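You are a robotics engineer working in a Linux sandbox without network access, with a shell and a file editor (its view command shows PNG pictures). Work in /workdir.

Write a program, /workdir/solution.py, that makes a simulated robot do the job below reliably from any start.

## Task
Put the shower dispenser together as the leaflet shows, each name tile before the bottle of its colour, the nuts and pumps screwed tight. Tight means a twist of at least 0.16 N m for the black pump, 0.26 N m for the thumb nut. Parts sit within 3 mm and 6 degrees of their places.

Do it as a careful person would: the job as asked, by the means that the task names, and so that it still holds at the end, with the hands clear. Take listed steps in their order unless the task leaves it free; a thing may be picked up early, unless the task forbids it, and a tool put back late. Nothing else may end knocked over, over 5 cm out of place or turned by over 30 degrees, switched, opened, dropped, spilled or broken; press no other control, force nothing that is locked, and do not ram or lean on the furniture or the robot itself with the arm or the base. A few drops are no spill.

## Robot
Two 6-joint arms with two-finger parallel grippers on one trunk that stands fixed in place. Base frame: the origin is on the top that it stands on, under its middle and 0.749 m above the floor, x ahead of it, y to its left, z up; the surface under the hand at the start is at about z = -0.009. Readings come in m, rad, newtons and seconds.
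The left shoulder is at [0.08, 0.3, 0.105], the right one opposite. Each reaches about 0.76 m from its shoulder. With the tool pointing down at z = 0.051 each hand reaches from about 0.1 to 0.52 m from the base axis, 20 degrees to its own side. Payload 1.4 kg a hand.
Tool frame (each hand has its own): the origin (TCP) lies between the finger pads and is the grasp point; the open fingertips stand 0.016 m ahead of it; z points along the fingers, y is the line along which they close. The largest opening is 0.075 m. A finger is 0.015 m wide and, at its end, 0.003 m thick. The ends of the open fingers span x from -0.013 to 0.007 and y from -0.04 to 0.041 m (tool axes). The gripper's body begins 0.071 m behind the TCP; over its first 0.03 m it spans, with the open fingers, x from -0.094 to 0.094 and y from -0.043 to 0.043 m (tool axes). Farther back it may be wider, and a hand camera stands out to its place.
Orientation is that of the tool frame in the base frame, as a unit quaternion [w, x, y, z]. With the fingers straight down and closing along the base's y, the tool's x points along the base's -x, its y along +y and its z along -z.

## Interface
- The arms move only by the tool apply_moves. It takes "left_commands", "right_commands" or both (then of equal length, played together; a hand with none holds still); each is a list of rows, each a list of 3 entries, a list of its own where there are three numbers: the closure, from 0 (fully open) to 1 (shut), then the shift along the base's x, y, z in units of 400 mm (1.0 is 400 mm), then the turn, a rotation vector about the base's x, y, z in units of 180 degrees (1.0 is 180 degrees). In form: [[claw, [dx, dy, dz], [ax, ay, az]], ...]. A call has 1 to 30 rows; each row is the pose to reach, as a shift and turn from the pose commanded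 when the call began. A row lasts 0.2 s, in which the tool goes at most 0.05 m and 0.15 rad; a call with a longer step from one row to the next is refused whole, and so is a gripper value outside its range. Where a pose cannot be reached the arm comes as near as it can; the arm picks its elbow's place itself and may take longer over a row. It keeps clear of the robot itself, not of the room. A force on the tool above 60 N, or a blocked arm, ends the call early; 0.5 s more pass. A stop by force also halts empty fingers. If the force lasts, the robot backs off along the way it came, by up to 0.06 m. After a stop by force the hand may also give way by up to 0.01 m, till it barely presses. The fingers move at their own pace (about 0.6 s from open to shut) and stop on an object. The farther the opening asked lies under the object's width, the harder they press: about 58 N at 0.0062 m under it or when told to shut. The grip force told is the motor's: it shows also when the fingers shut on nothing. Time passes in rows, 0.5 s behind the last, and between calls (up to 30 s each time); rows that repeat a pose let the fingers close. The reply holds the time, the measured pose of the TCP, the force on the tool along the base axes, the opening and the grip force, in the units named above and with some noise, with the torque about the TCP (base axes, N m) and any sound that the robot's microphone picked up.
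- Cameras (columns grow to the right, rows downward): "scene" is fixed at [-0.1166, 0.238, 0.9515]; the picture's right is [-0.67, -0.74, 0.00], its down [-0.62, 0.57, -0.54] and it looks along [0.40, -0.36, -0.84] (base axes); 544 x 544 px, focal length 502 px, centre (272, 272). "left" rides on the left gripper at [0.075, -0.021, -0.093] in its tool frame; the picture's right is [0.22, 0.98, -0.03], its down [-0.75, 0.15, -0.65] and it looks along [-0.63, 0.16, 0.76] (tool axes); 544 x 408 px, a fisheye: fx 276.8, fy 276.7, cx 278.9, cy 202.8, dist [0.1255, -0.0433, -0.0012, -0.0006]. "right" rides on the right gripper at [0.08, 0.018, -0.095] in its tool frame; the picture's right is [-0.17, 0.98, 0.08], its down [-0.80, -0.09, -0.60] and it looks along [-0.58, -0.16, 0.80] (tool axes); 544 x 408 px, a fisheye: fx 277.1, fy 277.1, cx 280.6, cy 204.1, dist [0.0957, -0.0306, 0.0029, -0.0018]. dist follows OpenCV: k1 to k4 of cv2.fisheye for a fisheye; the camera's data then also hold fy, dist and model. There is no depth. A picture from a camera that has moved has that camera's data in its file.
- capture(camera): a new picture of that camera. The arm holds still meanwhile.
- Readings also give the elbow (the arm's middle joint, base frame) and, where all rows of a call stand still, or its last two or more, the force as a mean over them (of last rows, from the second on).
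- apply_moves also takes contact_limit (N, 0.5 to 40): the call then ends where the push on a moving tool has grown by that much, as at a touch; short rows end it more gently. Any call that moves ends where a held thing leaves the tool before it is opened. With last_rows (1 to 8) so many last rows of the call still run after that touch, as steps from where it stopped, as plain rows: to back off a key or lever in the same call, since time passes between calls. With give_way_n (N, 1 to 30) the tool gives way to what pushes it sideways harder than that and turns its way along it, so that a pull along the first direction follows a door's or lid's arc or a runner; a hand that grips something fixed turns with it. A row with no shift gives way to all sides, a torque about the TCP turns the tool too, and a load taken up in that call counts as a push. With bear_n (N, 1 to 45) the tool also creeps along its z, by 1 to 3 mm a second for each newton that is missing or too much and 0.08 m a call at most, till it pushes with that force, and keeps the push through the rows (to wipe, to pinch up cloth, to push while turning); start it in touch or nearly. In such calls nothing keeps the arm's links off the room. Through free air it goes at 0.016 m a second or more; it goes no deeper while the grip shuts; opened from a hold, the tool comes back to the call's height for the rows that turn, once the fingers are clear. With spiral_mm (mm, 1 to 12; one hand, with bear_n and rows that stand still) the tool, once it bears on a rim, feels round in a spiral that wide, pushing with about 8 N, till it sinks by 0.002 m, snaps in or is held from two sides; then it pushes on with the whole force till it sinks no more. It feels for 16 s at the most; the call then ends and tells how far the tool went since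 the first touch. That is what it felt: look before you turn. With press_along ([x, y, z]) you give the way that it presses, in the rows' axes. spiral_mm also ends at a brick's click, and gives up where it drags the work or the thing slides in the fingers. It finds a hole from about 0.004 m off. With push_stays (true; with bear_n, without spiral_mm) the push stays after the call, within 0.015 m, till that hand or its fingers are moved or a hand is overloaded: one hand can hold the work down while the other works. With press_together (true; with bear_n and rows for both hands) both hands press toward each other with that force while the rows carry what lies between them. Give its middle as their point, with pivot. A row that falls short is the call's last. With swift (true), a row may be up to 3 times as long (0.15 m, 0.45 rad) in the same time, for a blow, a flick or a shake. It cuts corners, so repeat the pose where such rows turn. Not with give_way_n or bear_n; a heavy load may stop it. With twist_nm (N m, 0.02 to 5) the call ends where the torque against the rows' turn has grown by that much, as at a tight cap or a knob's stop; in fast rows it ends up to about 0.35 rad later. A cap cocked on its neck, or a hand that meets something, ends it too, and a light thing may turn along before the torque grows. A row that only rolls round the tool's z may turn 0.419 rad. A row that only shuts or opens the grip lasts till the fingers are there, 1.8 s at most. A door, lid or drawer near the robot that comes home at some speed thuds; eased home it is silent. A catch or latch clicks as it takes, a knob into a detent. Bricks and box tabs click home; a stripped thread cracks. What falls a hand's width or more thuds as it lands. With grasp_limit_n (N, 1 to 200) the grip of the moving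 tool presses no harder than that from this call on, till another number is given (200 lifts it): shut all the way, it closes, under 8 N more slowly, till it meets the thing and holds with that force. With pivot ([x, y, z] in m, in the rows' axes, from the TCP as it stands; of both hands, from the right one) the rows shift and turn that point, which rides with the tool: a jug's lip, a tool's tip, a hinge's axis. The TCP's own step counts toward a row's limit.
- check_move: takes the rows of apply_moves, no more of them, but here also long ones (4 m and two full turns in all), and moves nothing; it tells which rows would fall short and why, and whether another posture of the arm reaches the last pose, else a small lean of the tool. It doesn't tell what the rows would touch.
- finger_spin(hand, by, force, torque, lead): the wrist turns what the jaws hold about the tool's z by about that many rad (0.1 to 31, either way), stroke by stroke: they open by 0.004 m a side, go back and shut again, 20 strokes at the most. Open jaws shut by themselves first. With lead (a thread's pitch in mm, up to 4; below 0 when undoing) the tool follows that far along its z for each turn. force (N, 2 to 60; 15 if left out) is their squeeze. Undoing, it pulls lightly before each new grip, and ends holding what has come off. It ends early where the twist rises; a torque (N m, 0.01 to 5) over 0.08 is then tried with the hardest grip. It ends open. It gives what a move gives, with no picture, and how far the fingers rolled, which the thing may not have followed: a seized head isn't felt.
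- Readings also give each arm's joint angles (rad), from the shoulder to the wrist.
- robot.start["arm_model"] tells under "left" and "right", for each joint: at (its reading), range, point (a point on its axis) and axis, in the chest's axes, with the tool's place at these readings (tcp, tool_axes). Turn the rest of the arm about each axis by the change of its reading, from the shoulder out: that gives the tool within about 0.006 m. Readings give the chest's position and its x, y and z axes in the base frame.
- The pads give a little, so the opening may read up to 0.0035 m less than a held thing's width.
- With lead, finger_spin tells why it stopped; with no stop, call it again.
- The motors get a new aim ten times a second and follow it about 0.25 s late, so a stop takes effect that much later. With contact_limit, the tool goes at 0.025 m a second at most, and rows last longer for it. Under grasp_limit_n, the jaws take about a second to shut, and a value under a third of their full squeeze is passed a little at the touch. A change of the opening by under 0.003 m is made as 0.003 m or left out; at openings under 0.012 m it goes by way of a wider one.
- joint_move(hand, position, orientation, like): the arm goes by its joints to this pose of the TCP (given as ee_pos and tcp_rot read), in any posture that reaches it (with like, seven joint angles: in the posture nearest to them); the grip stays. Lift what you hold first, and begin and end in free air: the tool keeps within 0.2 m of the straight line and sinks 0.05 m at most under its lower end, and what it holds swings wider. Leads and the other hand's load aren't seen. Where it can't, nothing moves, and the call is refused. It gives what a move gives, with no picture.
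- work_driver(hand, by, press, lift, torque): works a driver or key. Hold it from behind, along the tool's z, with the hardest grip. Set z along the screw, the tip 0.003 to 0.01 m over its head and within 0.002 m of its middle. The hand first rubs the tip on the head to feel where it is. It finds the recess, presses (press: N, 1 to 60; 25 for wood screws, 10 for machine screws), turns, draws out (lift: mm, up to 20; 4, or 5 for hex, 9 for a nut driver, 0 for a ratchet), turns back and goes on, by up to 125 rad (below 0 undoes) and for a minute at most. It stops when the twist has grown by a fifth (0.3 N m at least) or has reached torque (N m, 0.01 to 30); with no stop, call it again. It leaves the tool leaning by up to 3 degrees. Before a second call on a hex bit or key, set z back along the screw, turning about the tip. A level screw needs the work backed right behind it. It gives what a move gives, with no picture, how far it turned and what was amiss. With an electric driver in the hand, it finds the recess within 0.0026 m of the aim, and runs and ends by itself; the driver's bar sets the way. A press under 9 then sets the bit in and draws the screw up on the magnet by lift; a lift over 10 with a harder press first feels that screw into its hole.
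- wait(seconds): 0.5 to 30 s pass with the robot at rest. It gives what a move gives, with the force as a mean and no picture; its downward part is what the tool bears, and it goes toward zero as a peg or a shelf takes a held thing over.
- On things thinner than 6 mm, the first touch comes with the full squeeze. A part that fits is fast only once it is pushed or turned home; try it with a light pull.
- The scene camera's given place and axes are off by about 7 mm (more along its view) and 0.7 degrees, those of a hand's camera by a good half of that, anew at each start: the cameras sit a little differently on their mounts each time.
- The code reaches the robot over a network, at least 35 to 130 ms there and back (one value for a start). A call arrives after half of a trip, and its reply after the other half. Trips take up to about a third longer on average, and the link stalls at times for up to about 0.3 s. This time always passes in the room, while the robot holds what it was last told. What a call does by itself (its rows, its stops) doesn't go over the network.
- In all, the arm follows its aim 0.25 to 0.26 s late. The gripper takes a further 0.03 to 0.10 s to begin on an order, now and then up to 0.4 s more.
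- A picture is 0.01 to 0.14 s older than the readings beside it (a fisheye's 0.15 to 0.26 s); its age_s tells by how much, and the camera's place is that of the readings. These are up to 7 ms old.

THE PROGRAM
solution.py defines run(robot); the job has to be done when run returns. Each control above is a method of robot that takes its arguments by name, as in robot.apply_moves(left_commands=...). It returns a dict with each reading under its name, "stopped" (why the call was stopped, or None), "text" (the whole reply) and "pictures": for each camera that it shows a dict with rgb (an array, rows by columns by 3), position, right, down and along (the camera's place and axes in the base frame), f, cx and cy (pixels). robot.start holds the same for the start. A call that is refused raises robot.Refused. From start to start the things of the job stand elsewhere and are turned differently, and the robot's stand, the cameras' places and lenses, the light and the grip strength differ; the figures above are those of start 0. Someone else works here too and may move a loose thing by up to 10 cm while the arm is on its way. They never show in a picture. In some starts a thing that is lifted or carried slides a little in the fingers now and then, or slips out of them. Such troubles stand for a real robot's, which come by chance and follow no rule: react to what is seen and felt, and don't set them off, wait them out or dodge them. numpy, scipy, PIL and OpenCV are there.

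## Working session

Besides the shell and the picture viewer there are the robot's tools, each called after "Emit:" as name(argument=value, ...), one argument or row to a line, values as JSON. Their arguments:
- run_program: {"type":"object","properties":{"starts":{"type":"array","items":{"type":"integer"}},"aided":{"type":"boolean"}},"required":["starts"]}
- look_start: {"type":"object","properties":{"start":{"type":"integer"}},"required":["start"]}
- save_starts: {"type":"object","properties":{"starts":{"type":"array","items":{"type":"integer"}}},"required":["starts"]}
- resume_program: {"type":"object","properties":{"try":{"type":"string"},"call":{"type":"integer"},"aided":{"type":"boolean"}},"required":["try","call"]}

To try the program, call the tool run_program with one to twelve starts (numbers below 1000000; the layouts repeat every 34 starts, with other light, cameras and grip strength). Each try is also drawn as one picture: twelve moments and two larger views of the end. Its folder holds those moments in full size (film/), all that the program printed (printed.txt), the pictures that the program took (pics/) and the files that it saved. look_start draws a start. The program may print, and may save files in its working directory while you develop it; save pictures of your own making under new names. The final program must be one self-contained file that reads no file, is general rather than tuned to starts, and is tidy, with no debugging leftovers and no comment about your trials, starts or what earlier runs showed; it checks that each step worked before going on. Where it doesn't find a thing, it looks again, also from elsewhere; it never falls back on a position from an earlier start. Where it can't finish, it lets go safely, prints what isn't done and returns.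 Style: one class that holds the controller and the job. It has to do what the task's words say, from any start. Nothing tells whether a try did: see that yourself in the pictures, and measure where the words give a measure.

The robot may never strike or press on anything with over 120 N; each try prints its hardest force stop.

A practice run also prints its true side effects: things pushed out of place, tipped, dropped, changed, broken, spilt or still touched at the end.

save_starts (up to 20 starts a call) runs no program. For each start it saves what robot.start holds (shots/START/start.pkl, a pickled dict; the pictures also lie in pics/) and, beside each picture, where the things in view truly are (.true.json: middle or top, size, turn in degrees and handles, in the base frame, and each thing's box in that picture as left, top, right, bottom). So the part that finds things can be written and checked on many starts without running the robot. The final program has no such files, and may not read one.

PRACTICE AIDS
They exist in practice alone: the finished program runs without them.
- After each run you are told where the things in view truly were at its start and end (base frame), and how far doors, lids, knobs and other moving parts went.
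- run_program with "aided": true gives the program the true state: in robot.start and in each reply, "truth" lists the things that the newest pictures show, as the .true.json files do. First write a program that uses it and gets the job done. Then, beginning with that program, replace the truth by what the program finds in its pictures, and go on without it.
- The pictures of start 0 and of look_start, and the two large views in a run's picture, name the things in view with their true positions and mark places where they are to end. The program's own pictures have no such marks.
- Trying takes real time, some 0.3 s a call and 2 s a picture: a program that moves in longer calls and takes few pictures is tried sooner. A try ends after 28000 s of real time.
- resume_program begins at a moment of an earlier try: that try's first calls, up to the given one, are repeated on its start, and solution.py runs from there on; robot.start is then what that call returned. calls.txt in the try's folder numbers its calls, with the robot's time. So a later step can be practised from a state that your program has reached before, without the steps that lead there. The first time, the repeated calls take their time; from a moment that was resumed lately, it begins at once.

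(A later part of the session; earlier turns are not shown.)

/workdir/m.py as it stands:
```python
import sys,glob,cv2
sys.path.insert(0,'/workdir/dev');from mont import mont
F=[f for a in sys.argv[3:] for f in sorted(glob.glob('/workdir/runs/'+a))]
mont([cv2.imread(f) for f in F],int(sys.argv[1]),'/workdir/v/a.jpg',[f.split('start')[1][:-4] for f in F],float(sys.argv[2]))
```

```bash
cd /workdir; wc -l runs/029*/log.txt; cat runs/029_start10/log.txt | tail -5;  cut -c1-170 runs/029_start4/log.txt | grep -v 'refit3\|stand[0-9]' | head -90
```

```text
   887 runs/029_start0/log.txt
   396 runs/029_start1/log.txt
     1 runs/029_start10/log.txt
   186 runs/029_start11/log.txt
    23 runs/029_start12/log.txt
   223 runs/029_start2/log.txt
   293 runs/029_start3/log.txt
   160 runs/029_start4/log.txt
    82 runs/029_start5/log.txt
   575 runs/029_start6/log.txt
   532 runs/029_start8/log.txt
   598 runs/029_start9/log.txt
  3956 total
70 t134 END cpu 9 {'bottle': 3, 'bar': 1, 'nut': 2, 'pump': 3, 'tile': 3}
113 t248 STOCK s=0.998 cpu 46 [2 1 0] stand: 6 pump holder: 5 tile holder: 7 bar: 5 bottle: 8 7 6 tile: 7 8 9 pump: 5 4 7 nut: 4 6
133 t300 TAKE bottle left cost 1.2 lean -20 w47 [0.137 0.549 0.   ] 
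136 t307 refit1 bottle 0.71 [-0.6 0.2 -0.2 | 0.0 -0.0 0.5] true off 7 tilt 0/0
136 t307 settle 0 [1.4 0.5 0.9 | 0.0 0.2 -0.6] -> [1.4 0.5 0.9 | 0.0 0.2 -0.6]
138 t311 settle 1 [-1.2 -0.1 0.8 | -0.2 -0.0 -0.1] -> [-0.3 0.3 -0.7 | -0.5 -0.2 -0.1]
139 t312 width 47.4 of 47.4
143 t322 held 0.71 [-0.9 0.9 0.6 | -0.5 -0.8 -0.2]
143 t322 OVER [0.4 -0.4 33.4 | 0.9 -1.1 0.7] teal bottle (-1 -1) foot 41 yaw 180 tilt 1
147 t326 settle 4 [-1.8 0.3 7.4 | -0.7 0.2 0.7] -> [-0.4 0.1 0.4 | -0.2 0.8 -0.1]
148 t326 held 0.69 [0.3 -0.2 -0.4 | 0.1 0.3 -0.1]
148 t326 OVER [0.5 1.2 26.3 | 0.1 -0.4 -0.0] teal bottle (-0 2) foot 34 yaw 180 tilt 1
153 t330 settle 5 [0.3 -0.1 2.3 | -0.1 0.6 -0.0] -> [0.3 0.0 1.4 | -0.0 0.7 -0.2]
155 t332 touch [-0.6 -0.6 14.6 | -1.7 0.3 -0.1] teal bottle (-0 2) foot 22 yaw 179 tilt 1
158 t335 touch [-0.7 0.0 -0.1 | -0.2 -0.1 0.1] teal bottle (0 -0) foot 8 yaw 180 tilt 0
164 t348 SEATED teal bottle (0 -0) foot 8 yaw 180 tilt 0 want foot 8
165 t354 TAKE bottle left cost 1.6 lean -20 w47 [ 0.478  0.577 -0.002] 
168 t359 refit1 bottle 0.66 [0.1 -0.3 1.5 | -0.0 -0.0 -0.4] true off 7 tilt 0/0
169 t360 settle 1 [0.7 -2.5 3.6 | 0.0 -0.4 -0.3] -> [0.0 -0.3 3.1 | 0.6 0.0 -0.2]
175 t368 settle 5 [0.2 -2.4 7.1 | 0.4 -0.4 -0.1] -> [0.4 -0.0 0.9 | 0.5 0.3 0.1]
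176 t369 width 47.6 of 47.4
180 t381 held 0.71 [0.3 -0.9 -0.4 | 0.7 -0.5 -0.5]
180 t381 OVER [1.8 1.3 32.0 | -0.5 -0.2 0.4] orange bottle (1 3) foot 39 yaw 91 tilt 0
183 t384 settle 3 [-0.5 -1.9 6.0 | -0.2 1.8 0.4] -> [-0.4 -0.7 0.4 | 0.2 0.1 -0.6]
184 t384 held 0.72 [-0.1 -0.1 -0.3 | 0.1 -0.1 0.0]
184 t384 OVER [0.2 0.6 26.4 | 0.9 0.2 -0.7] orange bottle (0 -0) foot 33 yaw 90 tilt 1
186 t386 settle 2 [-0.5 -0.2 2.4 | 0.1 -0.1 -0.7] -> [0.3 -0.2 1.0 | 0.1 0.5 0.1]
188 t388 touch [0.3 -1.5 16.1 | -1.5 -0.0 0.1] orange bottle (0 1) foot 23 yaw 91 tilt 1
190 t392 rubbed 1 True [-0.4 -2.2 14.1 | -2.0 0.1 0.2] orange bottle (0 1) foot 22 yaw 91 tilt 1
193 t395 touch [-0.3 -1.5 -0.3 | -0.6 0.2 0.2] orange bottle (0 -0) foot 8 yaw 91 tilt 1
199 t405 SEATED orange bottle (0 -0) foot 8 yaw 91 tilt 0 want foot 8
200 t410 TAKE bottle left cost 2.7 lean -0 w47 [0.124 0.38  0.001] 
203 t417 refit1 bottle 0.65 [1.2 1.7 0.2 | -0.0 -0.0 -2.0] true off 6 tilt 0/0
203 t417 settle 0 [-0.8 -0.3 0.8 | -0.1 0.2 1.6] -> [-0.8 -0.3 0.8 | -0.1 0.2 1.6]
   #204 apply_moves left hand out of reach, approached as far as the arm can: row 6 (row 6: the arm would meet the robot's body; short by 0.005 m and 0.0 rad)
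   #205 apply_moves left hand out of reach, approached as far as the arm can: row 1 (row 1: the arm would meet the robot's body; short by 0.011 m and 0.035 rad)
   #206 apply_moves left hand out of reach, approached as far as the arm can: row 1 (row 1: the arm would meet the robot's body; short by 0.013 m and 0.052 rad)
   #207 apply_moves left hand out of reach, approached as far as the arm can: row 1 (row 1: the arm would meet the robot's body; short by 0.014 m and 0.052 rad)
   #208 apply_moves left hand out of reach, approached as far as the arm can: row 1 (row 1: the arm would meet the robot's body; short by 0.013 m and 0.052 rad)
   #209 apply_moves left hand out of reach, approached as far as the arm can: row 1 (row 1: the arm would meet the robot's body; short by 0.015 m and 0.052 rad)
   #210 apply_moves left hand out of reach, approached as far as the arm can: row 1 (row 1: the arm would meet the robot's body; short by 0.015 m and 0.07 rad)
   #211 apply_moves left hand out of reach, approached as far as the arm can: row 1 (row 1: the arm would meet the robot's body; short by 0.016 m and 0.07 rad)
   #212 apply_moves left hand out of reach, approached as far as the arm can: row 1 (row 1: the arm would meet the robot's body; short by 0.016 m and 0.07 rad)
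   #213 apply_moves left hand out of reach, approached as far as the arm can: row 1 (row 1: the arm would meet the robot's body; short by 0.016 m and 0.07 rad)
   #214 apply_moves left hand out of reach, approached as far as the arm can: row 1 (row 1: the arm would meet the robot's body; short by 0.018 m and 0.087 rad)
   #215 apply_moves left hand out of reach, approached as far as the arm can: row 1 (row 1: the arm would meet the robot's body; short by 0.019 m and 0.087 rad)
   #216 apply_moves left hand out of reach, approached as far as the arm can: row 1 (row 1: the arm would meet the robot's body; short by 0.019 m and 0.087 rad)
216 t428 settle 12 [-0.3 -0.4 14.3 | -0.2 0.3 1.0] -> [-0.0 0.4 12.9 | 0.0 0.2 0.8]
217 t430 MISHAP bottle something keeps the fingers from the bottle @ advance take
   #224 apply_moves left hand out of reach, approached as far as the arm can: row 21 (row 21: joint 4 at its end (1 is at the shoulder); short by 0.005 m and 0.052 rad)
   #226 apply_moves left hand out of reach, approached as far as the arm can: row 8 (row 8: joint 4 at its end (1 is at the shoulder); short by 0.011 m and 0.017 rad)
   #228 apply_moves left hand out of reach, approached as far as the arm can: row 2 (row 2: joint 4 at its end (1 is at the shoulder); short by 0.035 m and 0.087 rad)
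   #230 apply_moves left hand out of reach, approached as far as the arm can: row 1 (row 1: joint 4 at its end (1 is at the shoulder); short by 0.015 m and 0.122 rad)
   #232 apply_moves left hand out of reach, approached as far as the arm can: row 1 (row 1: joint 4 at its end (1 is at the shoulder); short by 0.023 m and 0.017 rad)
232 t451 TAKE bottle left cost 2.8 lean -10 w47 [0.126 0.383 0.002] 
   #233 apply_moves left hand out of reach, approached as far as the arm can: row 1 (row 1: joint 4 at its end (1 is at the shoulder); short by 0.019 m and 0.105 rad)
235 t458 refit1 bottle 0.71 [-1.7 -3.6 -0.7 | 0.0 -0.0 8.5] true off 6 tilt 0/0
   #237 apply_moves left hand out of reach, approached as far as the arm can: row 1 (row 1: the arm would meet the robot's body; short by 0.007 m and 0.035 rad)
   #238 apply_moves left hand out of reach, approached as far as the arm can: row 1 (row 1: the arm would meet the robot's body; short by 0.014 m and 0.035 rad)
   #239 apply_moves left hand out of reach, approached as far as the arm can: row 1 (row 1: the arm would meet the robot's body; short by 0.016 m and 0.035 rad)
   #240 apply_moves left hand out of reach, approached as far as the arm can: row 1 (row 1: the arm would meet the robot's body; short by 0.016 m and 0.052 rad)
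   #241 apply_moves left hand out of reach, approached as far as the arm can: row 1 (row 1: the arm would meet the robot's body; short by 0.018 m and 0.052 rad)
   #242 apply_moves left hand out of reach, approached as far as the arm can: row 1 (row 1: the arm would meet the robot's body; short by 0.019 m and 0.052 rad)
   #243 apply_moves left hand out of reach, approached as far as the arm can: row 1 (row 1: the arm would meet the robot's body; short by 0.02 m and 0.052 rad)
   #244 apply_moves left hand out of reach, approached as far as the arm can: row 1 (row 1: the arm would meet the robot's body; short by 0.021 m and 0.052 rad)
   #245 apply_moves left hand out of reach, approached as far as the arm can: row 1 (row 1: the arm would meet the robot's body; short by 0.022 m and 0.07 rad)
   #246 apply_moves left hand out of reach, approached as far as the arm can: row 1 (row 1: the arm would meet the robot's body; short by 0.023 m and 0.07 rad)
   #247 apply_moves left hand out of reach, approached as far as the arm can: row 1 (row 1: the arm would meet the robot's body; short by 0.025 m and 0.07 rad)
247 t468 settle 12 [7.2 -0.3 -2.6 | -0.8 -0.6 -7.7] -> [5.3 -3.0 -0.5 | -0.4 -0.9 -1.0]
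   #248 apply_moves left hand out of reach, approached as far as the arm can: row 3 (row 3: the arm would meet the robot's body; short by 0.005 m and 0.0 rad)
   #249 apply_moves left hand out of reach, approached as far as the arm can: row 2 (row 2: the arm would meet the robot's body; short by 0.013 m and 0.017 rad)
   #250 apply_moves left hand out of reach, approached as far as the arm can: row 1 (row 1: the arm would meet the robot's body; short by 0.014 m and 0.017 rad)
   #251 apply_moves left hand out of reach, approached as far as the arm can: row 1 (row 1: the arm would meet the robot's body; short by 0.015 m and 0.035 rad)
   #252 apply_moves left hand out of reach, approached as far as the arm can: row 1 (row 1: the arm would meet the robot's body; short by 0.017 m and 0.035 rad)
   #253 apply_moves left hand out of reach, approached as far as the arm can: row 1 (row 1: the arm would meet the robot's body; short by 0.017 m and 0.035 rad)
   #254 apply_moves left hand out of reach, approached as far as the arm can: row 1 (row 1: the arm would meet the robot's body; short by 0.018 m and 0.035 rad)
   #255 apply_moves left hand out of reach, approached as far as the arm can: row 1 (row 1: the arm would meet the robot's body; short by 0.02 m and 0.035 rad)
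   #256 apply_moves left hand out of reach, approached as far as the arm can: row 1 (row 1: the arm would meet the robot's body; short by 0.021 m and 0.052 rad)
   #257 apply_moves left hand out of reach, approached as far as the arm can: row 1 (row 1: the arm would meet the robot's body; short by 0.022 m and 0.052 rad)
   #258 apply_moves left hand out of reach, approached as far as the arm can: row 1 (row 1: the arm would meet the robot's body; short by 0.023 m and 0.052 rad)
   #259 apply_moves left hand out of reach, approached as far as the arm can: row 1 (row 1: the arm would meet the robot's body; short by 0.023 m and 0.052 rad)
   #260 apply_moves left hand out of reach, approached as far as the arm can: row 1 (row 1: the arm would meet the robot's body; short by 0.024 m and 0.052 rad)
260 t479 settle 12 [2.8 -11.6 34.8 | -0.5 -0.6 -0.2] -> [3.2 -11.7 35.7 | -0.1 -1.0 -0.3]
261 t480 MISHAP bottle something keeps the fingers from the bottle @ advance take
   #268 apply_moves left hand out of reach, approached as far as the arm can: row 1 (row 1: joint 4 at its end (1 is at the shoulder); short by 0.007 m and 0.035 rad)
   #270 apply_moves left hand out of reach, approached as far as the arm can: row 2 (row 2: joint 4 at its end (1 is at the shoulder); short by 0.012 m and 0.122 rad)
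   #272 apply_moves left hand out of reach, approached as far as the arm can: row 5 (row 5: joint 6 at its end (1 is at the shoulder); short by 0.031 m and 0.087 rad)
   #274 apply_moves left hand out of reach, approached as far as the arm can: row 2 (row 2: joint 4 at its end (1 is at the shoulder); short by 0.011 m and 0.017 rad)
   #275 apply_moves left hand out of reach, approached as far as the arm can: row 2 (row 2: joint 4 at its end (1 is at the shoulder); short by 0.018 m and 0.122 rad)
   #277 apply_moves left hand out of reach, approached as far as the arm can: row 2 (row 2: joint 4 at its end (1 is at the shoulder); short by 0.018 m and 0.14 rad)
278 t504 TAKE bottle left cost 2.7 lean -10 w47 [0.127 0.383 0.001] 
```

```bash
cd /workdir && for d in runs/029_start*; do echo == $d $(grep -c 'out of reach, app' $d/log.txt); grep -m3 '   #' $d/log.txt | sed 's/out of reach, approached as far as the arm can//' | cut -c1-200; done; cat runs/029*/log.txt | grep '   #' | sed 's/[0-9.]\+/N/g' | sort | uniq -c | sort -rn | cut -c1-260
```

```text
== runs/029_start0 138
   #121 apply_moves left hand : row 28 (row 28: the arm would meet the robot's body; short by 0.012 m and 0.07 rad)
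   #208 apply_moves left hand : row 1 (row 1: joint 4 at its end (1 is at the shoulder); short by 0.023 m and 0.035 rad)
   #233 apply_moves left hand : row 8 (row 8: joint 6 at its end (1 is at the shoulder); short by 0.006 m and 0.07 rad)
== runs/029_start1 48
   #352 apply_moves right hand : row 13 (row 13: the arm would meet the robot's body; short by 0.008 m and 0.035 rad)
   #532 apply_moves right hand : row 17 (row 17: joint 4 at its end (1 is at the shoulder); short by 0.005 m and 0.052 rad)
   #920 apply_moves right hand : row 1 (row 1: the arm would meet the other arm; short by 0.008 m and 0.017 rad)
== runs/029_start10 0
== runs/029_start11 0
== runs/029_start12 0
== runs/029_start2 22
   #310 apply_moves left hand : row 1 (row 1: the arm would meet the other arm; short by 0.006 m and 0.017 rad)
   #322 apply_moves left hand : row 2 (row 2: the arm would meet the other arm; short by 0.013 m and 0.035 rad)
   #323 apply_moves left hand : row 1 (row 1: the arm would meet the other arm; short by 0.004 m and 0.017 rad)
== runs/029_start3 2
   #686 apply_moves right hand : row 1 (row 1: joint 4 at its end (1 is at the shoulder); short by 0.005 m and 0.017 rad)
   #688 apply_moves right hand : row 1 (row 1: joint 4 at its end (1 is at the shoulder); short by 0.018 m and 0.035 rad)
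== runs/029_start4 98
   #204 apply_moves left hand : row 6 (row 6: the arm would meet the robot's body; short by 0.005 m and 0.0 rad)
   #205 apply_moves left hand : row 1 (row 1: the arm would meet the robot's body; short by 0.011 m and 0.035 rad)
   #206 apply_moves left hand : row 1 (row 1: the arm would meet the robot's body; short by 0.013 m and 0.052 rad)
== runs/029_start5 0
== runs/029_start6 6
   #984 apply_moves right hand : row 18 (row 18: the arm would meet the other arm; short by 0.006 m and 0.07 rad)
   #1030 apply_moves left hand : row 12 (row 12: joint 4 at its end (1 is at the shoulder); short by 0.009 m and 0.017 rad)
   #1153 apply_moves left hand : row 28 (row 28: joint 4 at its end (1 is at the shoulder); short by 0.005 m and 0.07 rad)
== runs/029_start8 0
   #1289 apply_moves stopped in row 2 (right hand): the held thing left the tool; the commanded pose is now the measured one
== runs/029_start9 31
   #550 apply_moves left hand : row 3 (row 3: the arm would meet the other arm; short by 0.006 m and 0.0 rad)
   #551 apply_moves left hand : row 1 (row 1: the arm would meet the other arm; short by 0.025 m and 0.017 rad)
   #552 apply_moves left hand : row 1 (row 1: the arm would meet the other arm; short by 0.027 m and 0.017 rad)
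    135    #N apply_moves left hand out of reach, approached as far as the arm can: row N (row N: joint N at its end (N is at the shoulder); short by N m and N rad)
     46    #N apply_moves left hand out of reach, approached as far as the arm can: row N (row N: joint N, N at its end (N is at the shoulder); short by N m and N rad)
     39    #N apply_moves left hand out of reach, approached as far as the arm can: row N (row N: the arm would meet the robot's body; short by N m and N rad)
     38    #N apply_moves stops so far: N, the hardest at N N
     37    #N apply_moves left hand out of reach, approached as far as the arm can: row N (row N: the arm would meet the other arm; short by N m and N rad)
     33    #N apply_moves right hand out of reach, approached as far as the arm can: row N (row N: joint N at its end (N is at the shoulder); short by N m and N rad)
     12    #N apply_moves right hand out of reach, approached as far as the arm can: row N (row N: joint N, N at its end (N is at the shoulder); short by N m and N rad)
     11    #N apply_moves right hand out of reach, approached as far as the arm can: row N (row N: joint N at its end (N is at the shoulder); short by N m and N rad) | stops so far: N, the hardest at N N
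      9    #N apply_moves right hand out of reach, approached as far as the arm can: row N (row N: the arm would meet the robot's body; short by N m and N rad)
      9    #N apply_moves left hand out of reach, approached as far as the arm can: row N (row N: the arm is stretched; short by N m and N rad)
      6    #N apply_moves right hand out of reach, approached as far as the arm can: row N (row N: the arm can't take that pose from this posture; short by N m and N rad) | stops so far: N, the hardest at N N
      4    #N apply_moves left hand out of reach, approached as far as the arm can: row N (row N: the arm can't take that pose from this posture; short by N m and N rad)
      3    #N apply_moves right hand out of reach, approached as far as the arm can: row N (row N: the arm would meet the other arm; short by N m and N rad)
      1    #N apply_moves the left forearm leant on something, up to N N
      1    #N apply_moves stops so far: N, the hardest at N N | stopped in row N (right hand): the force on the tool passed its limit at N N (the readings are from after the stop); the commanded pose is now the measured one
      1    #N apply_moves stopped in row N (right hand): the held thing left the tool; the commanded pose is now the measured one
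      1    #N apply_moves stopped in row N (left hand): the held thing left the tool; the commanded pose is now the measured one
      1    #N apply_moves right hand out of reach, approached as far as the arm can: row N (row N: the arm is stretched; short by N m and N rad) | stops so far: N, the hardest at N N | stopped in row N (right hand): the force on the tool passed its limit at N 
```

```bash
cd /workdir && cat > lg.sh <<'E'
# lg.sh RUN_startK [from-call] [to-call] [exclude-regex]
awk -v a=${2:-0} -v b=${3:-99999} '{ if ($1+0>0) n=$1+0; if (n>=a && n<=b) print }' /workdir/runs/$1/log.txt | grep -v "${4:-zzzz}" | sed 's/out of reach, approached as far as the arm can//; s/-0\.0\b/0/g; s/\b0\.0\b/0/g' | cut -c1-150
E
./lg.sh 029_start12; ./lg.sh 029_start11 190 2000 'refit3\|settle'
```

```text
81 t171 SEARCH bottle 36 missing 3 -> 1
115 t264 SEARCH bottle 52 missing 1 -> 1
115 t264 STOCK s=0.986 cpu 48 [2 1 0] stand: 12 pump holder: 13 tile holder: 9 bar: 11 bottle: 11 11 MISSING tile: 9 10 10 pump: 13 13 13 nut: 12 12
122 t291 refit3 bottle 0.73 [0 0.8 -1.4 | 0.2 -0.2 -0.8] true off 11 tilt 0/0
128 t303 refit3 bottle 0.62 [0.1 0.9 -0.5 | 0.1 -0.3 0.5] true off 11 tilt 0/0
204 t428 SEARCH bottle 36 missing 1 -> 1
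227 t482 SEARCH bottle 46 missing 1 -> 1
267 t585 SEARCH bottle 62 missing 1 -> 1
306 t678 SEARCH bottle 78 missing 1 -> 1
306 t678 MISHAP bottle a bottle is nowhere to be seen @ advance locate
314 t693 stand4 0.79 n953 [-0.4 0.3 0.5 | 0 0 0] z -0.3
390 t820 SEARCH bottle 36 missing 1 -> 1
413 t871 SEARCH bottle 46 missing 1 -> 1
450 t950 SEARCH bottle 62 missing 1 -> 1
489 t1041 SEARCH bottle 78 missing 1 -> 1
489 t1041 MISHAP bottle a bottle is nowhere to be seen @ advance locate
497 t1063 stand4 0.79 n991 [-0.3 0.5 0.1 | 0.2 0.2 0] z -0.2
573 t1189 SEARCH bottle 36 missing 1 -> 1
596 t1234 SEARCH bottle 46 missing 1 -> 1
634 t1319 SEARCH bottle 62 missing 1 -> 1
672 t1396 SEARCH bottle 78 missing 1 -> 1
672 t1396 MISHAP bottle a bottle is nowhere to be seen @ advance locate
673 t1406 END cpu 108 {'bottle': 3, 'bar': 1, 'nut': 2, 'pump': 3, 'tile': 3}
202 t405 touch [0.1 -0.9 16.5 | -1.5 0.8 -1.0] teal bottle (-2 1) foot 25 yaw -91 tilt 4
206 t416 rubbed 3 False [1.8 0.1 16.6 | -2.2 0.7 -1.3] teal bottle (1 2) foot 24 yaw -92 tilt 4
206 t416 RETRY bottle
208 t418 stand1 0.65 n75 [0.7 1.7 1.1 | 0 -0.1 -0.2] z 2.6
208 t418 held 0.73 [0.7 2.0 -0.1 | -0.8 0.1 0.6]
208 t418 OVER [2.7 0.6 27.7 | -1.7 0.7 -1.5] teal bottle (1 1) foot 36 yaw -92 tilt 4
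211 t420 stand1 0.57 n73 [0.6 -2.1 -0.4 | 0 0 0.1] z 2.2
211 t420 held 0.69 [0 0.2 -0.1 | -0.1 0.1 0.1]
211 t420 OVER [-1.9 2.6 28.2 | 1.0 0.8 -0.5] teal bottle (-3 1) foot 37 yaw -90 tilt 4
219 t428 touch [-0.4 -0.4 16.1 | -1.3 0.6 -0.8] teal bottle (-2 1) foot 25 yaw -90 tilt 4
223 t438 rubbed 3 False [0.7 1.0 16.0 | -0.8 0.5 -1.2] teal bottle (-0 1) foot 25 yaw -91 tilt 4
223 t438 RETRY bottle
225 t440 stand1 0.65 n72 [0.5 1.4 0.6 | 0 -0.1 -0.5] z 2.8
225 t440 held 0.67 [0.1 -0.3 0 | 0.2 -0.1 0]
225 t440 OVER [1.8 1.3 29.8 | -1.1 0.3 -0.9] teal bottle (0 2) foot 39 yaw -91 tilt 4
228 t442 stand1 0.67 n60 [0.2 -0.6 -0.5 | 0 0.1 0.3] z 2.3
228 t442 held 0.68 [0.1 0.1 -0.1 | 0 0.1 0.1]
228 t442 OVER [1.1 1.9 27.1 | 0.8 0.5 -0.8] teal bottle (-0 1) foot 36 yaw -90 tilt 3
240 t454 touch [1.4 -0.6 16.1 | -1.6 0.5 -0.4] teal bottle (-0 1) foot 25 yaw -90 tilt 4
243 t461 rubbed 2 True [3.1 -0.9 15.4 | -1.2 0.4 -0.6] teal bottle (2 0) foot 25 yaw -90 tilt 4
246 t465 touch [4.6 0.7 -1.8 | 0 -0.6 -0.3] teal bottle (3 0) foot 7 yaw -90 tilt 2
252 t473 stand2 0.71 n359 [-1.2 -2.9 -3.0 | -0.2 0 0.4] z -0.6
252 t473 SEATED teal bottle (-0 -0) foot 8 yaw -90 tilt 0 want foot 8
253 t479 TAKE bottle left cost 2.0 lean -30 w47 [0.407 0.021 0.   ] 
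256 t484 refit1 bottle 0.80 [0.5 -1.0 0.3 | 0 0 0.6] true off 1 tilt 0/0
262 t492 width 46.9 of 47.0
265 t499 stand1 0.84 n106 [-1.7 0.2 1.5 | 0.2 -0.1 -0.1] z 0.9
265 t499 held 0.71 [-0.2 -0.5 -0.1 | 0.4 -0.5 0]
265 t499 OVER [2.8 2.9 41.4 | 0.2 -2.0 0.2] orange bottle (1 2) foot 48 yaw 180 tilt 2
276 t510 stand1 0.79 n111 [0.4 0.7 -0.9 | 0 0.1 0] z 0
276 t510 held 0.77 [0.2 -0.1 0 | 0.1 0 0.1]
276 t510 OVER [0.7 -0.5 26.6 | -0.9 -0.8 -1.1] orange bottle (-1 0) foot 33 yaw 179 tilt 1
290 t523 touch [0.3 -0.1 23.9 | -1.1 -0.3 -0.4] orange bottle (-1 0) foot 31 yaw 180 tilt 1
294 t534 rubbed 3 False [-3.6 3.0 20.8 | -0.4 0.1 -0.2] orange bottle (-4 3) foot 28 yaw 180 tilt 1
294 t534 RETRY bottle
296 t536 stand1 0.80 n117 [-0.3 -1.1 1.1 | 0 -0.1 -0.1] z 1.1
296 t536 held 0.72 [-0.3 0.3 0.2 | -0.2 -0.3 0.1]
296 t536 OVER [-1.1 5.9 39.6 | 0.4 -1.3 -0.1] orange bottle (-3 5) foot 47 yaw 180 tilt 1
309 t548 stand1 0.76 n115 [0.7 0.5 0 | 0 0.1 0.2] z 1.1
309 t548 held 0.74 [0.6 -0.2 -0.6 | 0.1 0.7 -0.1]
309 t548 OVER [-0.7 -0.6 26.5 | -1.8 0 -0.5] orange bottle (-1 1) foot 33 yaw 180 tilt 2
323 t561 touch [0.4 1.0 24.5 | -1.2 -0.7 -0.5] orange bottle (-0 2) foot 32 yaw 180 tilt 2
325 t565 rubbed 1 True [-0.6 0.1 14.9 | -1.6 -0.1 -0.6] orange bottle (-0 2) foot 22 yaw 180 tilt 2
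328 t568 touch [-0.1 -0.6 0.9 | -0.3 -0.2 0] orange bottle (-1 0) foot 8 yaw 180 tilt 1
334 t582 stand2 0.68 n578 [0.7 0.1 -0.4 | -0.2 -0.1 0.1] z 0.7
334 t582 SEATED orange bottle (-1 -1) foot 8 yaw 180 tilt 0 want foot 8
341 t597 TAKE bar right cost 4.2 lean 10 w38 [ 0.182 -0.155  0.014] 
344 t602 refit1 bar 0.69 [0.1 -0.1 0.2 | 0 0 -0.3] true off 2 tilt 0/0
347 t606 width 37.1 of 37.6
351 t618 stand1 0.79 n59 [1.4 0.1 -0.5 | 0.2 0.2 -0.2] z 0.2
351 t618 held 0.71 [-0.3 0.5 -0.3 | -0.4 -0.2 -0.3]
351 t618 OVER [-0.9 -3.8 36.7 | 0.5 -0.2 1.0] locking bar (-1 -4) foot 149 yaw 1 tilt 0
354 t620 stand1 0.76 n77 [-0.3 0.5 -0.3 | 0 0 0] z 0
354 t620 held 0.69 [0 -0.1 -0.1 | 0.2 -0.4 0]
354 t620 OVER [0.2 0.2 29.6 | 1.0 -0.8 0.1] locking bar (-0 0) foot 142 yaw 0 tilt 1
359 t625 touch [0.3 0.8 18.9 | -1.4 -0.7 0] locking bar (-0 1) foot 131 yaw 0 tilt 2
361 t627 touch [-1.6 0.5 13.6 | -2.7 0 0.1] locking bar (-0 0) foot 124 yaw 0 tilt 3
363 t631 rubbed 1 True [0.2 0.1 8.9 | -3.3 -0.3 0.2] locking bar (1 0) foot 119 yaw 0 tilt 4
366 t634 touch [-0.6 -0.1 2.2 | 0.2 0.3 -0.1] locking bar (-0 -1) foot 113 yaw 0 tilt 1
372 t642 stand2 0.71 n757 [-0.6 -0.4 1.0 | 0 -0.2 0] z 0.9
372 t642 SEATED locking bar (-0 -1) foot 113 yaw 0 tilt 0 want foot 113
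386 t678 TAKE nut right cost 2.1 lean -20 w26 [ 0.472 -0.433 -0.001] 
389 t683 refit1 nut 0.71 [0.8 -2.5 0.1 | 0 0 -0.3] true off 4 tilt 0/0
395 t690 width 25.2 of 25.7
398 t698 stand1 0.69 n269 [-1.5 0.8 0.4 | 0 0.2 -0.2] z 1.3
398 t698 held 0.72 [0.6 0.1 0 | -0.1 0.7 0]
398 t698 OVER [2.1 0.4 11.4 | -1.3 0.2 -0.5] thumb nut (3 -2) foot 138 yaw 193 tilt 1
401 t700 stand1 0.69 n281 [0.3 0.2 -0.4 | 0 0 -0.2] z 1.0
401 t700 held 0.74 [-0.2 0.1 0.1 | -0.1 -0.2 0]
401 t700 OVER [-0.7 -0.7 7.8 | 0.3 0.4 1.2] thumb nut (0 -4) foot 134 yaw 195 tilt 1
404 t703 touch [-0.1 0.1 1.7 | -0.8 0.5 1.8] thumb nut (1 -3) foot 128 yaw 196 tilt 1
407 t710 rubbed 2 True [-0.9 0.3 1.4 | -0.6 0.7 2.0] thumb nut (1 -3) foot 129 yaw 196 tilt 1
409 t711 touch [-0.8 0.7 1.7 | 0.5 0.6 0.3] thumb nut (1 -3) foot 128 yaw 194 tilt 1
415 t723 stand2 0.57 n179 [1.4 1.0 -1.2 | -0.1 -0.2 -0.1] z -0.2
419 t729 stand4 0.55 n352 [-0.2 -0.2 0 | 0 0 -0.1] z -0.2
419 t729 UNSEATED thumb nut (-3 -9) foot 112 yaw 185 tilt 51 want foot 125
419 t729 MISHAP nut the nut does not sit in its place @ advance fit confirm
428 t748 stand4 0.59 n1458 [-1.9 0.5 -0.3 | 0.2 0.5 -0.1] z -0.5
435 t764 TAKE nut right cost 3.3 lean -10 w26 [ 0.181 -0.609 -0.001] 
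438 t769 refit1 nut 0.66 [1.3 0.8 -0.1 | 0 0 -0.4] true off 6 tilt 0/0
442 t774 width 25.8 of 25.7
445 t780 stand1 0.71 n329 [1.0 0.2 1.4 | -0.2 -0.3 0.2] z 0.9
445 t780 held 0.68 [0.8 0.1 -0.2 | -0.1 0.4 0]
445 t780 OVER [0.5 -3.6 11.1 | -1.0 0.3 0.4] thumb nut (1 -6) foot 138 yaw 254 tilt 1
448 t782 stand1 0.67 n300 [-0.6 0.6 0.2 | 0 0 0.1] z 1.0
448 t782 held 0.69 [0.3 0.1 -0.3 | -0.1 0.2 0]
448 t782 OVER [0.4 -1.1 7.7 | 0.6 0.1 -1.3] thumb nut (1 -3) foot 134 yaw 253 tilt 1
451 t785 touch [0.4 0.1 1.0 | -0.5 0.6 1.8] thumb nut (1 -2) foot 128 yaw 256 tilt 1
453 t786 touch [0.7 0.2 1.5 | 0.2 0.1 0.3] thumb nut (1 -2) foot 128 yaw 254 tilt 1
459 t797 stand2 0.52 n223 [0.5 2.1 -1.7 | 0.2 0.1 0] z -0.6
463 t803 stand4 0.47 n330 [0 -2.5 1.4 | -0.1 -0.3 0.2] z 0.7
463 t803 UNSEATED thumb nut (11 -13) foot 113 yaw 219 tilt 90 want foot 125
463 t803 MISHAP nut the nut does not sit in its place @ advance fit confirm
471 t820 stand4 0.61 n1467 [-1.6 1.0 -0.3 | -0.2 0.2 -0.3] z 0.4
549 t957 SEARCH nut 34 missing 2 -> 2
574 t1018 SEARCH nut 44 missing 2 -> 2
614 t1110 SEARCH nut 60 missing 2 -> 2
650 t1175 SEARCH nut 76 missing 2 -> 2
650 t1175 MISHAP nut a nut is nowhere to be seen @ advance locate
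658 t1193 stand4 0.56 n1672 [0.7 -0.3 0.2 | 0.1 0 0] z 0.6
730 t1317 SEARCH nut 34 missing 2 -> 1
760 t1379 SEARCH nut 44 missing 2 -> 2
797 t1451 SEARCH nut 60 missing 2 -> 2
833 t1525 SEARCH nut 76 missing 2 -> 2
833 t1525 MISHAP nut a nut is nowhere to be seen @ advance locate
841 t1542 stand4 0.61 n1821 [-0.5 -1.2 0.3 | 0 0 0.2] z 0.9
913 t1670 SEARCH nut 34 missing 2 -> 2
938 t1732 SEARCH nut 44 missing 2 -> 2
977 t1825 SEARCH nut 60 missing 2 -> 2
1014 t1900 SEARCH nut 76 missing 2 -> 2
1014 t1900 MISHAP nut a nut is nowhere to be seen @ advance locate
1015 t1907 END cpu 126 {'nut': 2, 'pump': 3, 'tile': 3}
```

```bash
cd /workdir && python m.py 3 0.8 '029_start11/o_0398*' '029_start11/o_0401*' '029_start11/o_0448*' '029_start11/o_0211*' '029_start11/o_0228*' '029_start11/o_0276*'; ./lg.sh 029_start11 100 200 'refit3'
```

```text
111 t249 STOCK s=0.989 cpu 46 [2 1 0] stand: 2 pump holder: 4 tile holder: 1 bar: 2 bottle: 2 2 4 tile: 1 1 1 pump: 4 4 4 nut: 4 5
131 t309 TAKE bottle right cost 1.1 lean -20 w47 [ 0.456 -0.289  0.001] 
134 t313 refit1 bottle 0.61 [1.5 1.9 0.1 | 0 0 0] true off 4 tilt 0/0
135 t314 settle 1 [-5.1 -2.5 -1.7 | -0.1 0.4 -0.2] -> [-0.6 -0.1 -0.2 | 0.7 0 0.1]
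137 t317 settle 1 [-1.2 -0.8 2.7 | 0.1 0.1 0.1] -> [-0.5 -0.2 1.1 | 0.3 0.2 0.1]
138 t319 width 46.9 of 47.0
141 t323 stand1 0.82 n211 [0.5 0.9 0.7 | 0.1 -0.1 -0.1] z 0.3
141 t323 held 0.74 [0.2 0.4 0.9 | 0.2 -0.1 0.3]
141 t323 OVER [-1.0 2.6 30.6 | 0.1 0.1 -0.1] cream bottle (-0 3) foot 38 yaw -89 tilt 0
143 t326 settle 2 [0.9 0.7 4.7 | -0.3 1.1 -0.1] -> [-0.8 -0.2 -0.1 | -0.2 0.4 0.2]
144 t326 stand1 0.82 n217 [0.2 -0.1 -0.5 | 0 0.1 0] z -0.2
144 t326 held 0.78 [0 -0.1 0.1 | 0.1 -0.1 0.1]
144 t326 OVER [-0.2 0.7 26.2 | 0.9 0.1 0.1] cream bottle (1 0) foot 33 yaw -89 tilt 1
145 t327 settle 1 [-0.4 -0.1 2.4 | -0.1 -0.2 0.1] -> [0.2 0.1 -0.2 | -0.2 0.3 0]
147 t328 touch [0.2 -1.0 13.9 | -1.4 -0.4 0] cream bottle (-0 1) foot 20 yaw -89 tilt 2
150 t331 touch [-0.2 -0.3 1.3 | -0.2 -0.1 0.1] cream bottle (1 0) foot 8 yaw -89 tilt 1
156 t341 stand2 0.70 n438 [-0.2 -1.0 0.2 | -0.2 0.2 0] z 0
156 t341 SEATED cream bottle (1 -1) foot 8 yaw -89 tilt 0 want foot 8
157 t343 TAKE bottle right cost 1.9 lean -20 w47 [0.366 0.109 0.   ] 
160 t350 refit1 bottle 0.74 [-0.5 1.4 -0.2 | 0 0 2.4] true off 3 tilt 0/0
162 t352 settle 2 [1.5 -2.3 3.8 | -0.1 -0.4 -2.2] -> [-0.2 -0.6 -0.9 | -0.2 0.7 -0.1]
166 t358 settle 3 [-1.0 1.1 6.8 | 0.4 -0.2 0] -> [-0.3 -0.2 1.4 | -0.4 -0.1 -0.2]
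167 t359 width 46.9 of 47.0
171 t370 stand1 0.57 n70 [1.2 1.8 1.7 | 0.1 0 -0.4] z 1.7
171 t370 held 0.67 [-4.6 -0.3 3.4 | 0.4 -3.5 -0.2]
171 t370 OVER [7.8 0.9 31.1 | 0.3 -3.8 0.7] teal bottle (1 0) foot 41 yaw -89 tilt 1
174 t373 settle 3 [0.1 -7.8 5.3 | -3.9 0.5 0.7] -> [-0.4 0.2 -0.2 | 0.1 0.4 -0.5]
175 t373 stand1 0.62 n63 [-0.5 -0.6 -0.2 | -0.1 0 0] z 1.5
175 t373 held 0.64 [-0.3 0 0 | 0 0.3 -0.1]
175 t373 OVER [-0.4 1.9 25.8 | 0.9 0.5 -0.4] teal bottle (-2 1) foot 34 yaw -91 tilt 4
177 t375 settle 2 [0.7 0.5 2.0 | 0.5 0 -0.4] -> [0.1 0 0 | 0.3 0.4 -0.2]
179 t377 touch [0.6 -0.8 16.4 | -1.1 0.4 -0.2] teal bottle (-2 -0) foot 25 yaw -91 tilt 4
183 t388 rubbed 3 False [3.5 -0.7 16.7 | -1.5 -0.3 -1.0] teal bottle (1 0) foot 25 yaw -91 tilt 3
183 t388 RETRY bottle
185 t389 stand1 0.66 n73 [0.8 0.5 0.8 | 0.1 0 -0.4] z 2.3
185 t389 held 0.67 [0.1 0 0.2 | -0.1 0.1 0]
185 t389 OVER [4.6 -2.1 28.2 | -1.8 -0.4 -0.8] teal bottle (1 0) foot 37 yaw -91 tilt 3
187 t391 settle 2 [-3.3 -4.9 2.4 | -0.7 3.0 -0.8] -> [-0.2 0 0.6 | 0.6 0.8 -0.3]
188 t391 stand1 0.59 n67 [-0.3 -0.8 -0.8 | 0 0 0.3] z 1.5
188 t391 held 0.64 [-0.2 0.1 -0.1 | -0.1 0.1 0]
188 t391 OVER [-0.5 1.7 27.3 | 0.6 0.7 -0.6] teal bottle (-2 1) foot 35 yaw -91 tilt 4
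200 t403 settle 12 [0.4 0.5 3.5 | 0.7 0.3 -0.6] -> [-0.1 -0.1 0.1 | 0.7 0.9 -1.0]
```

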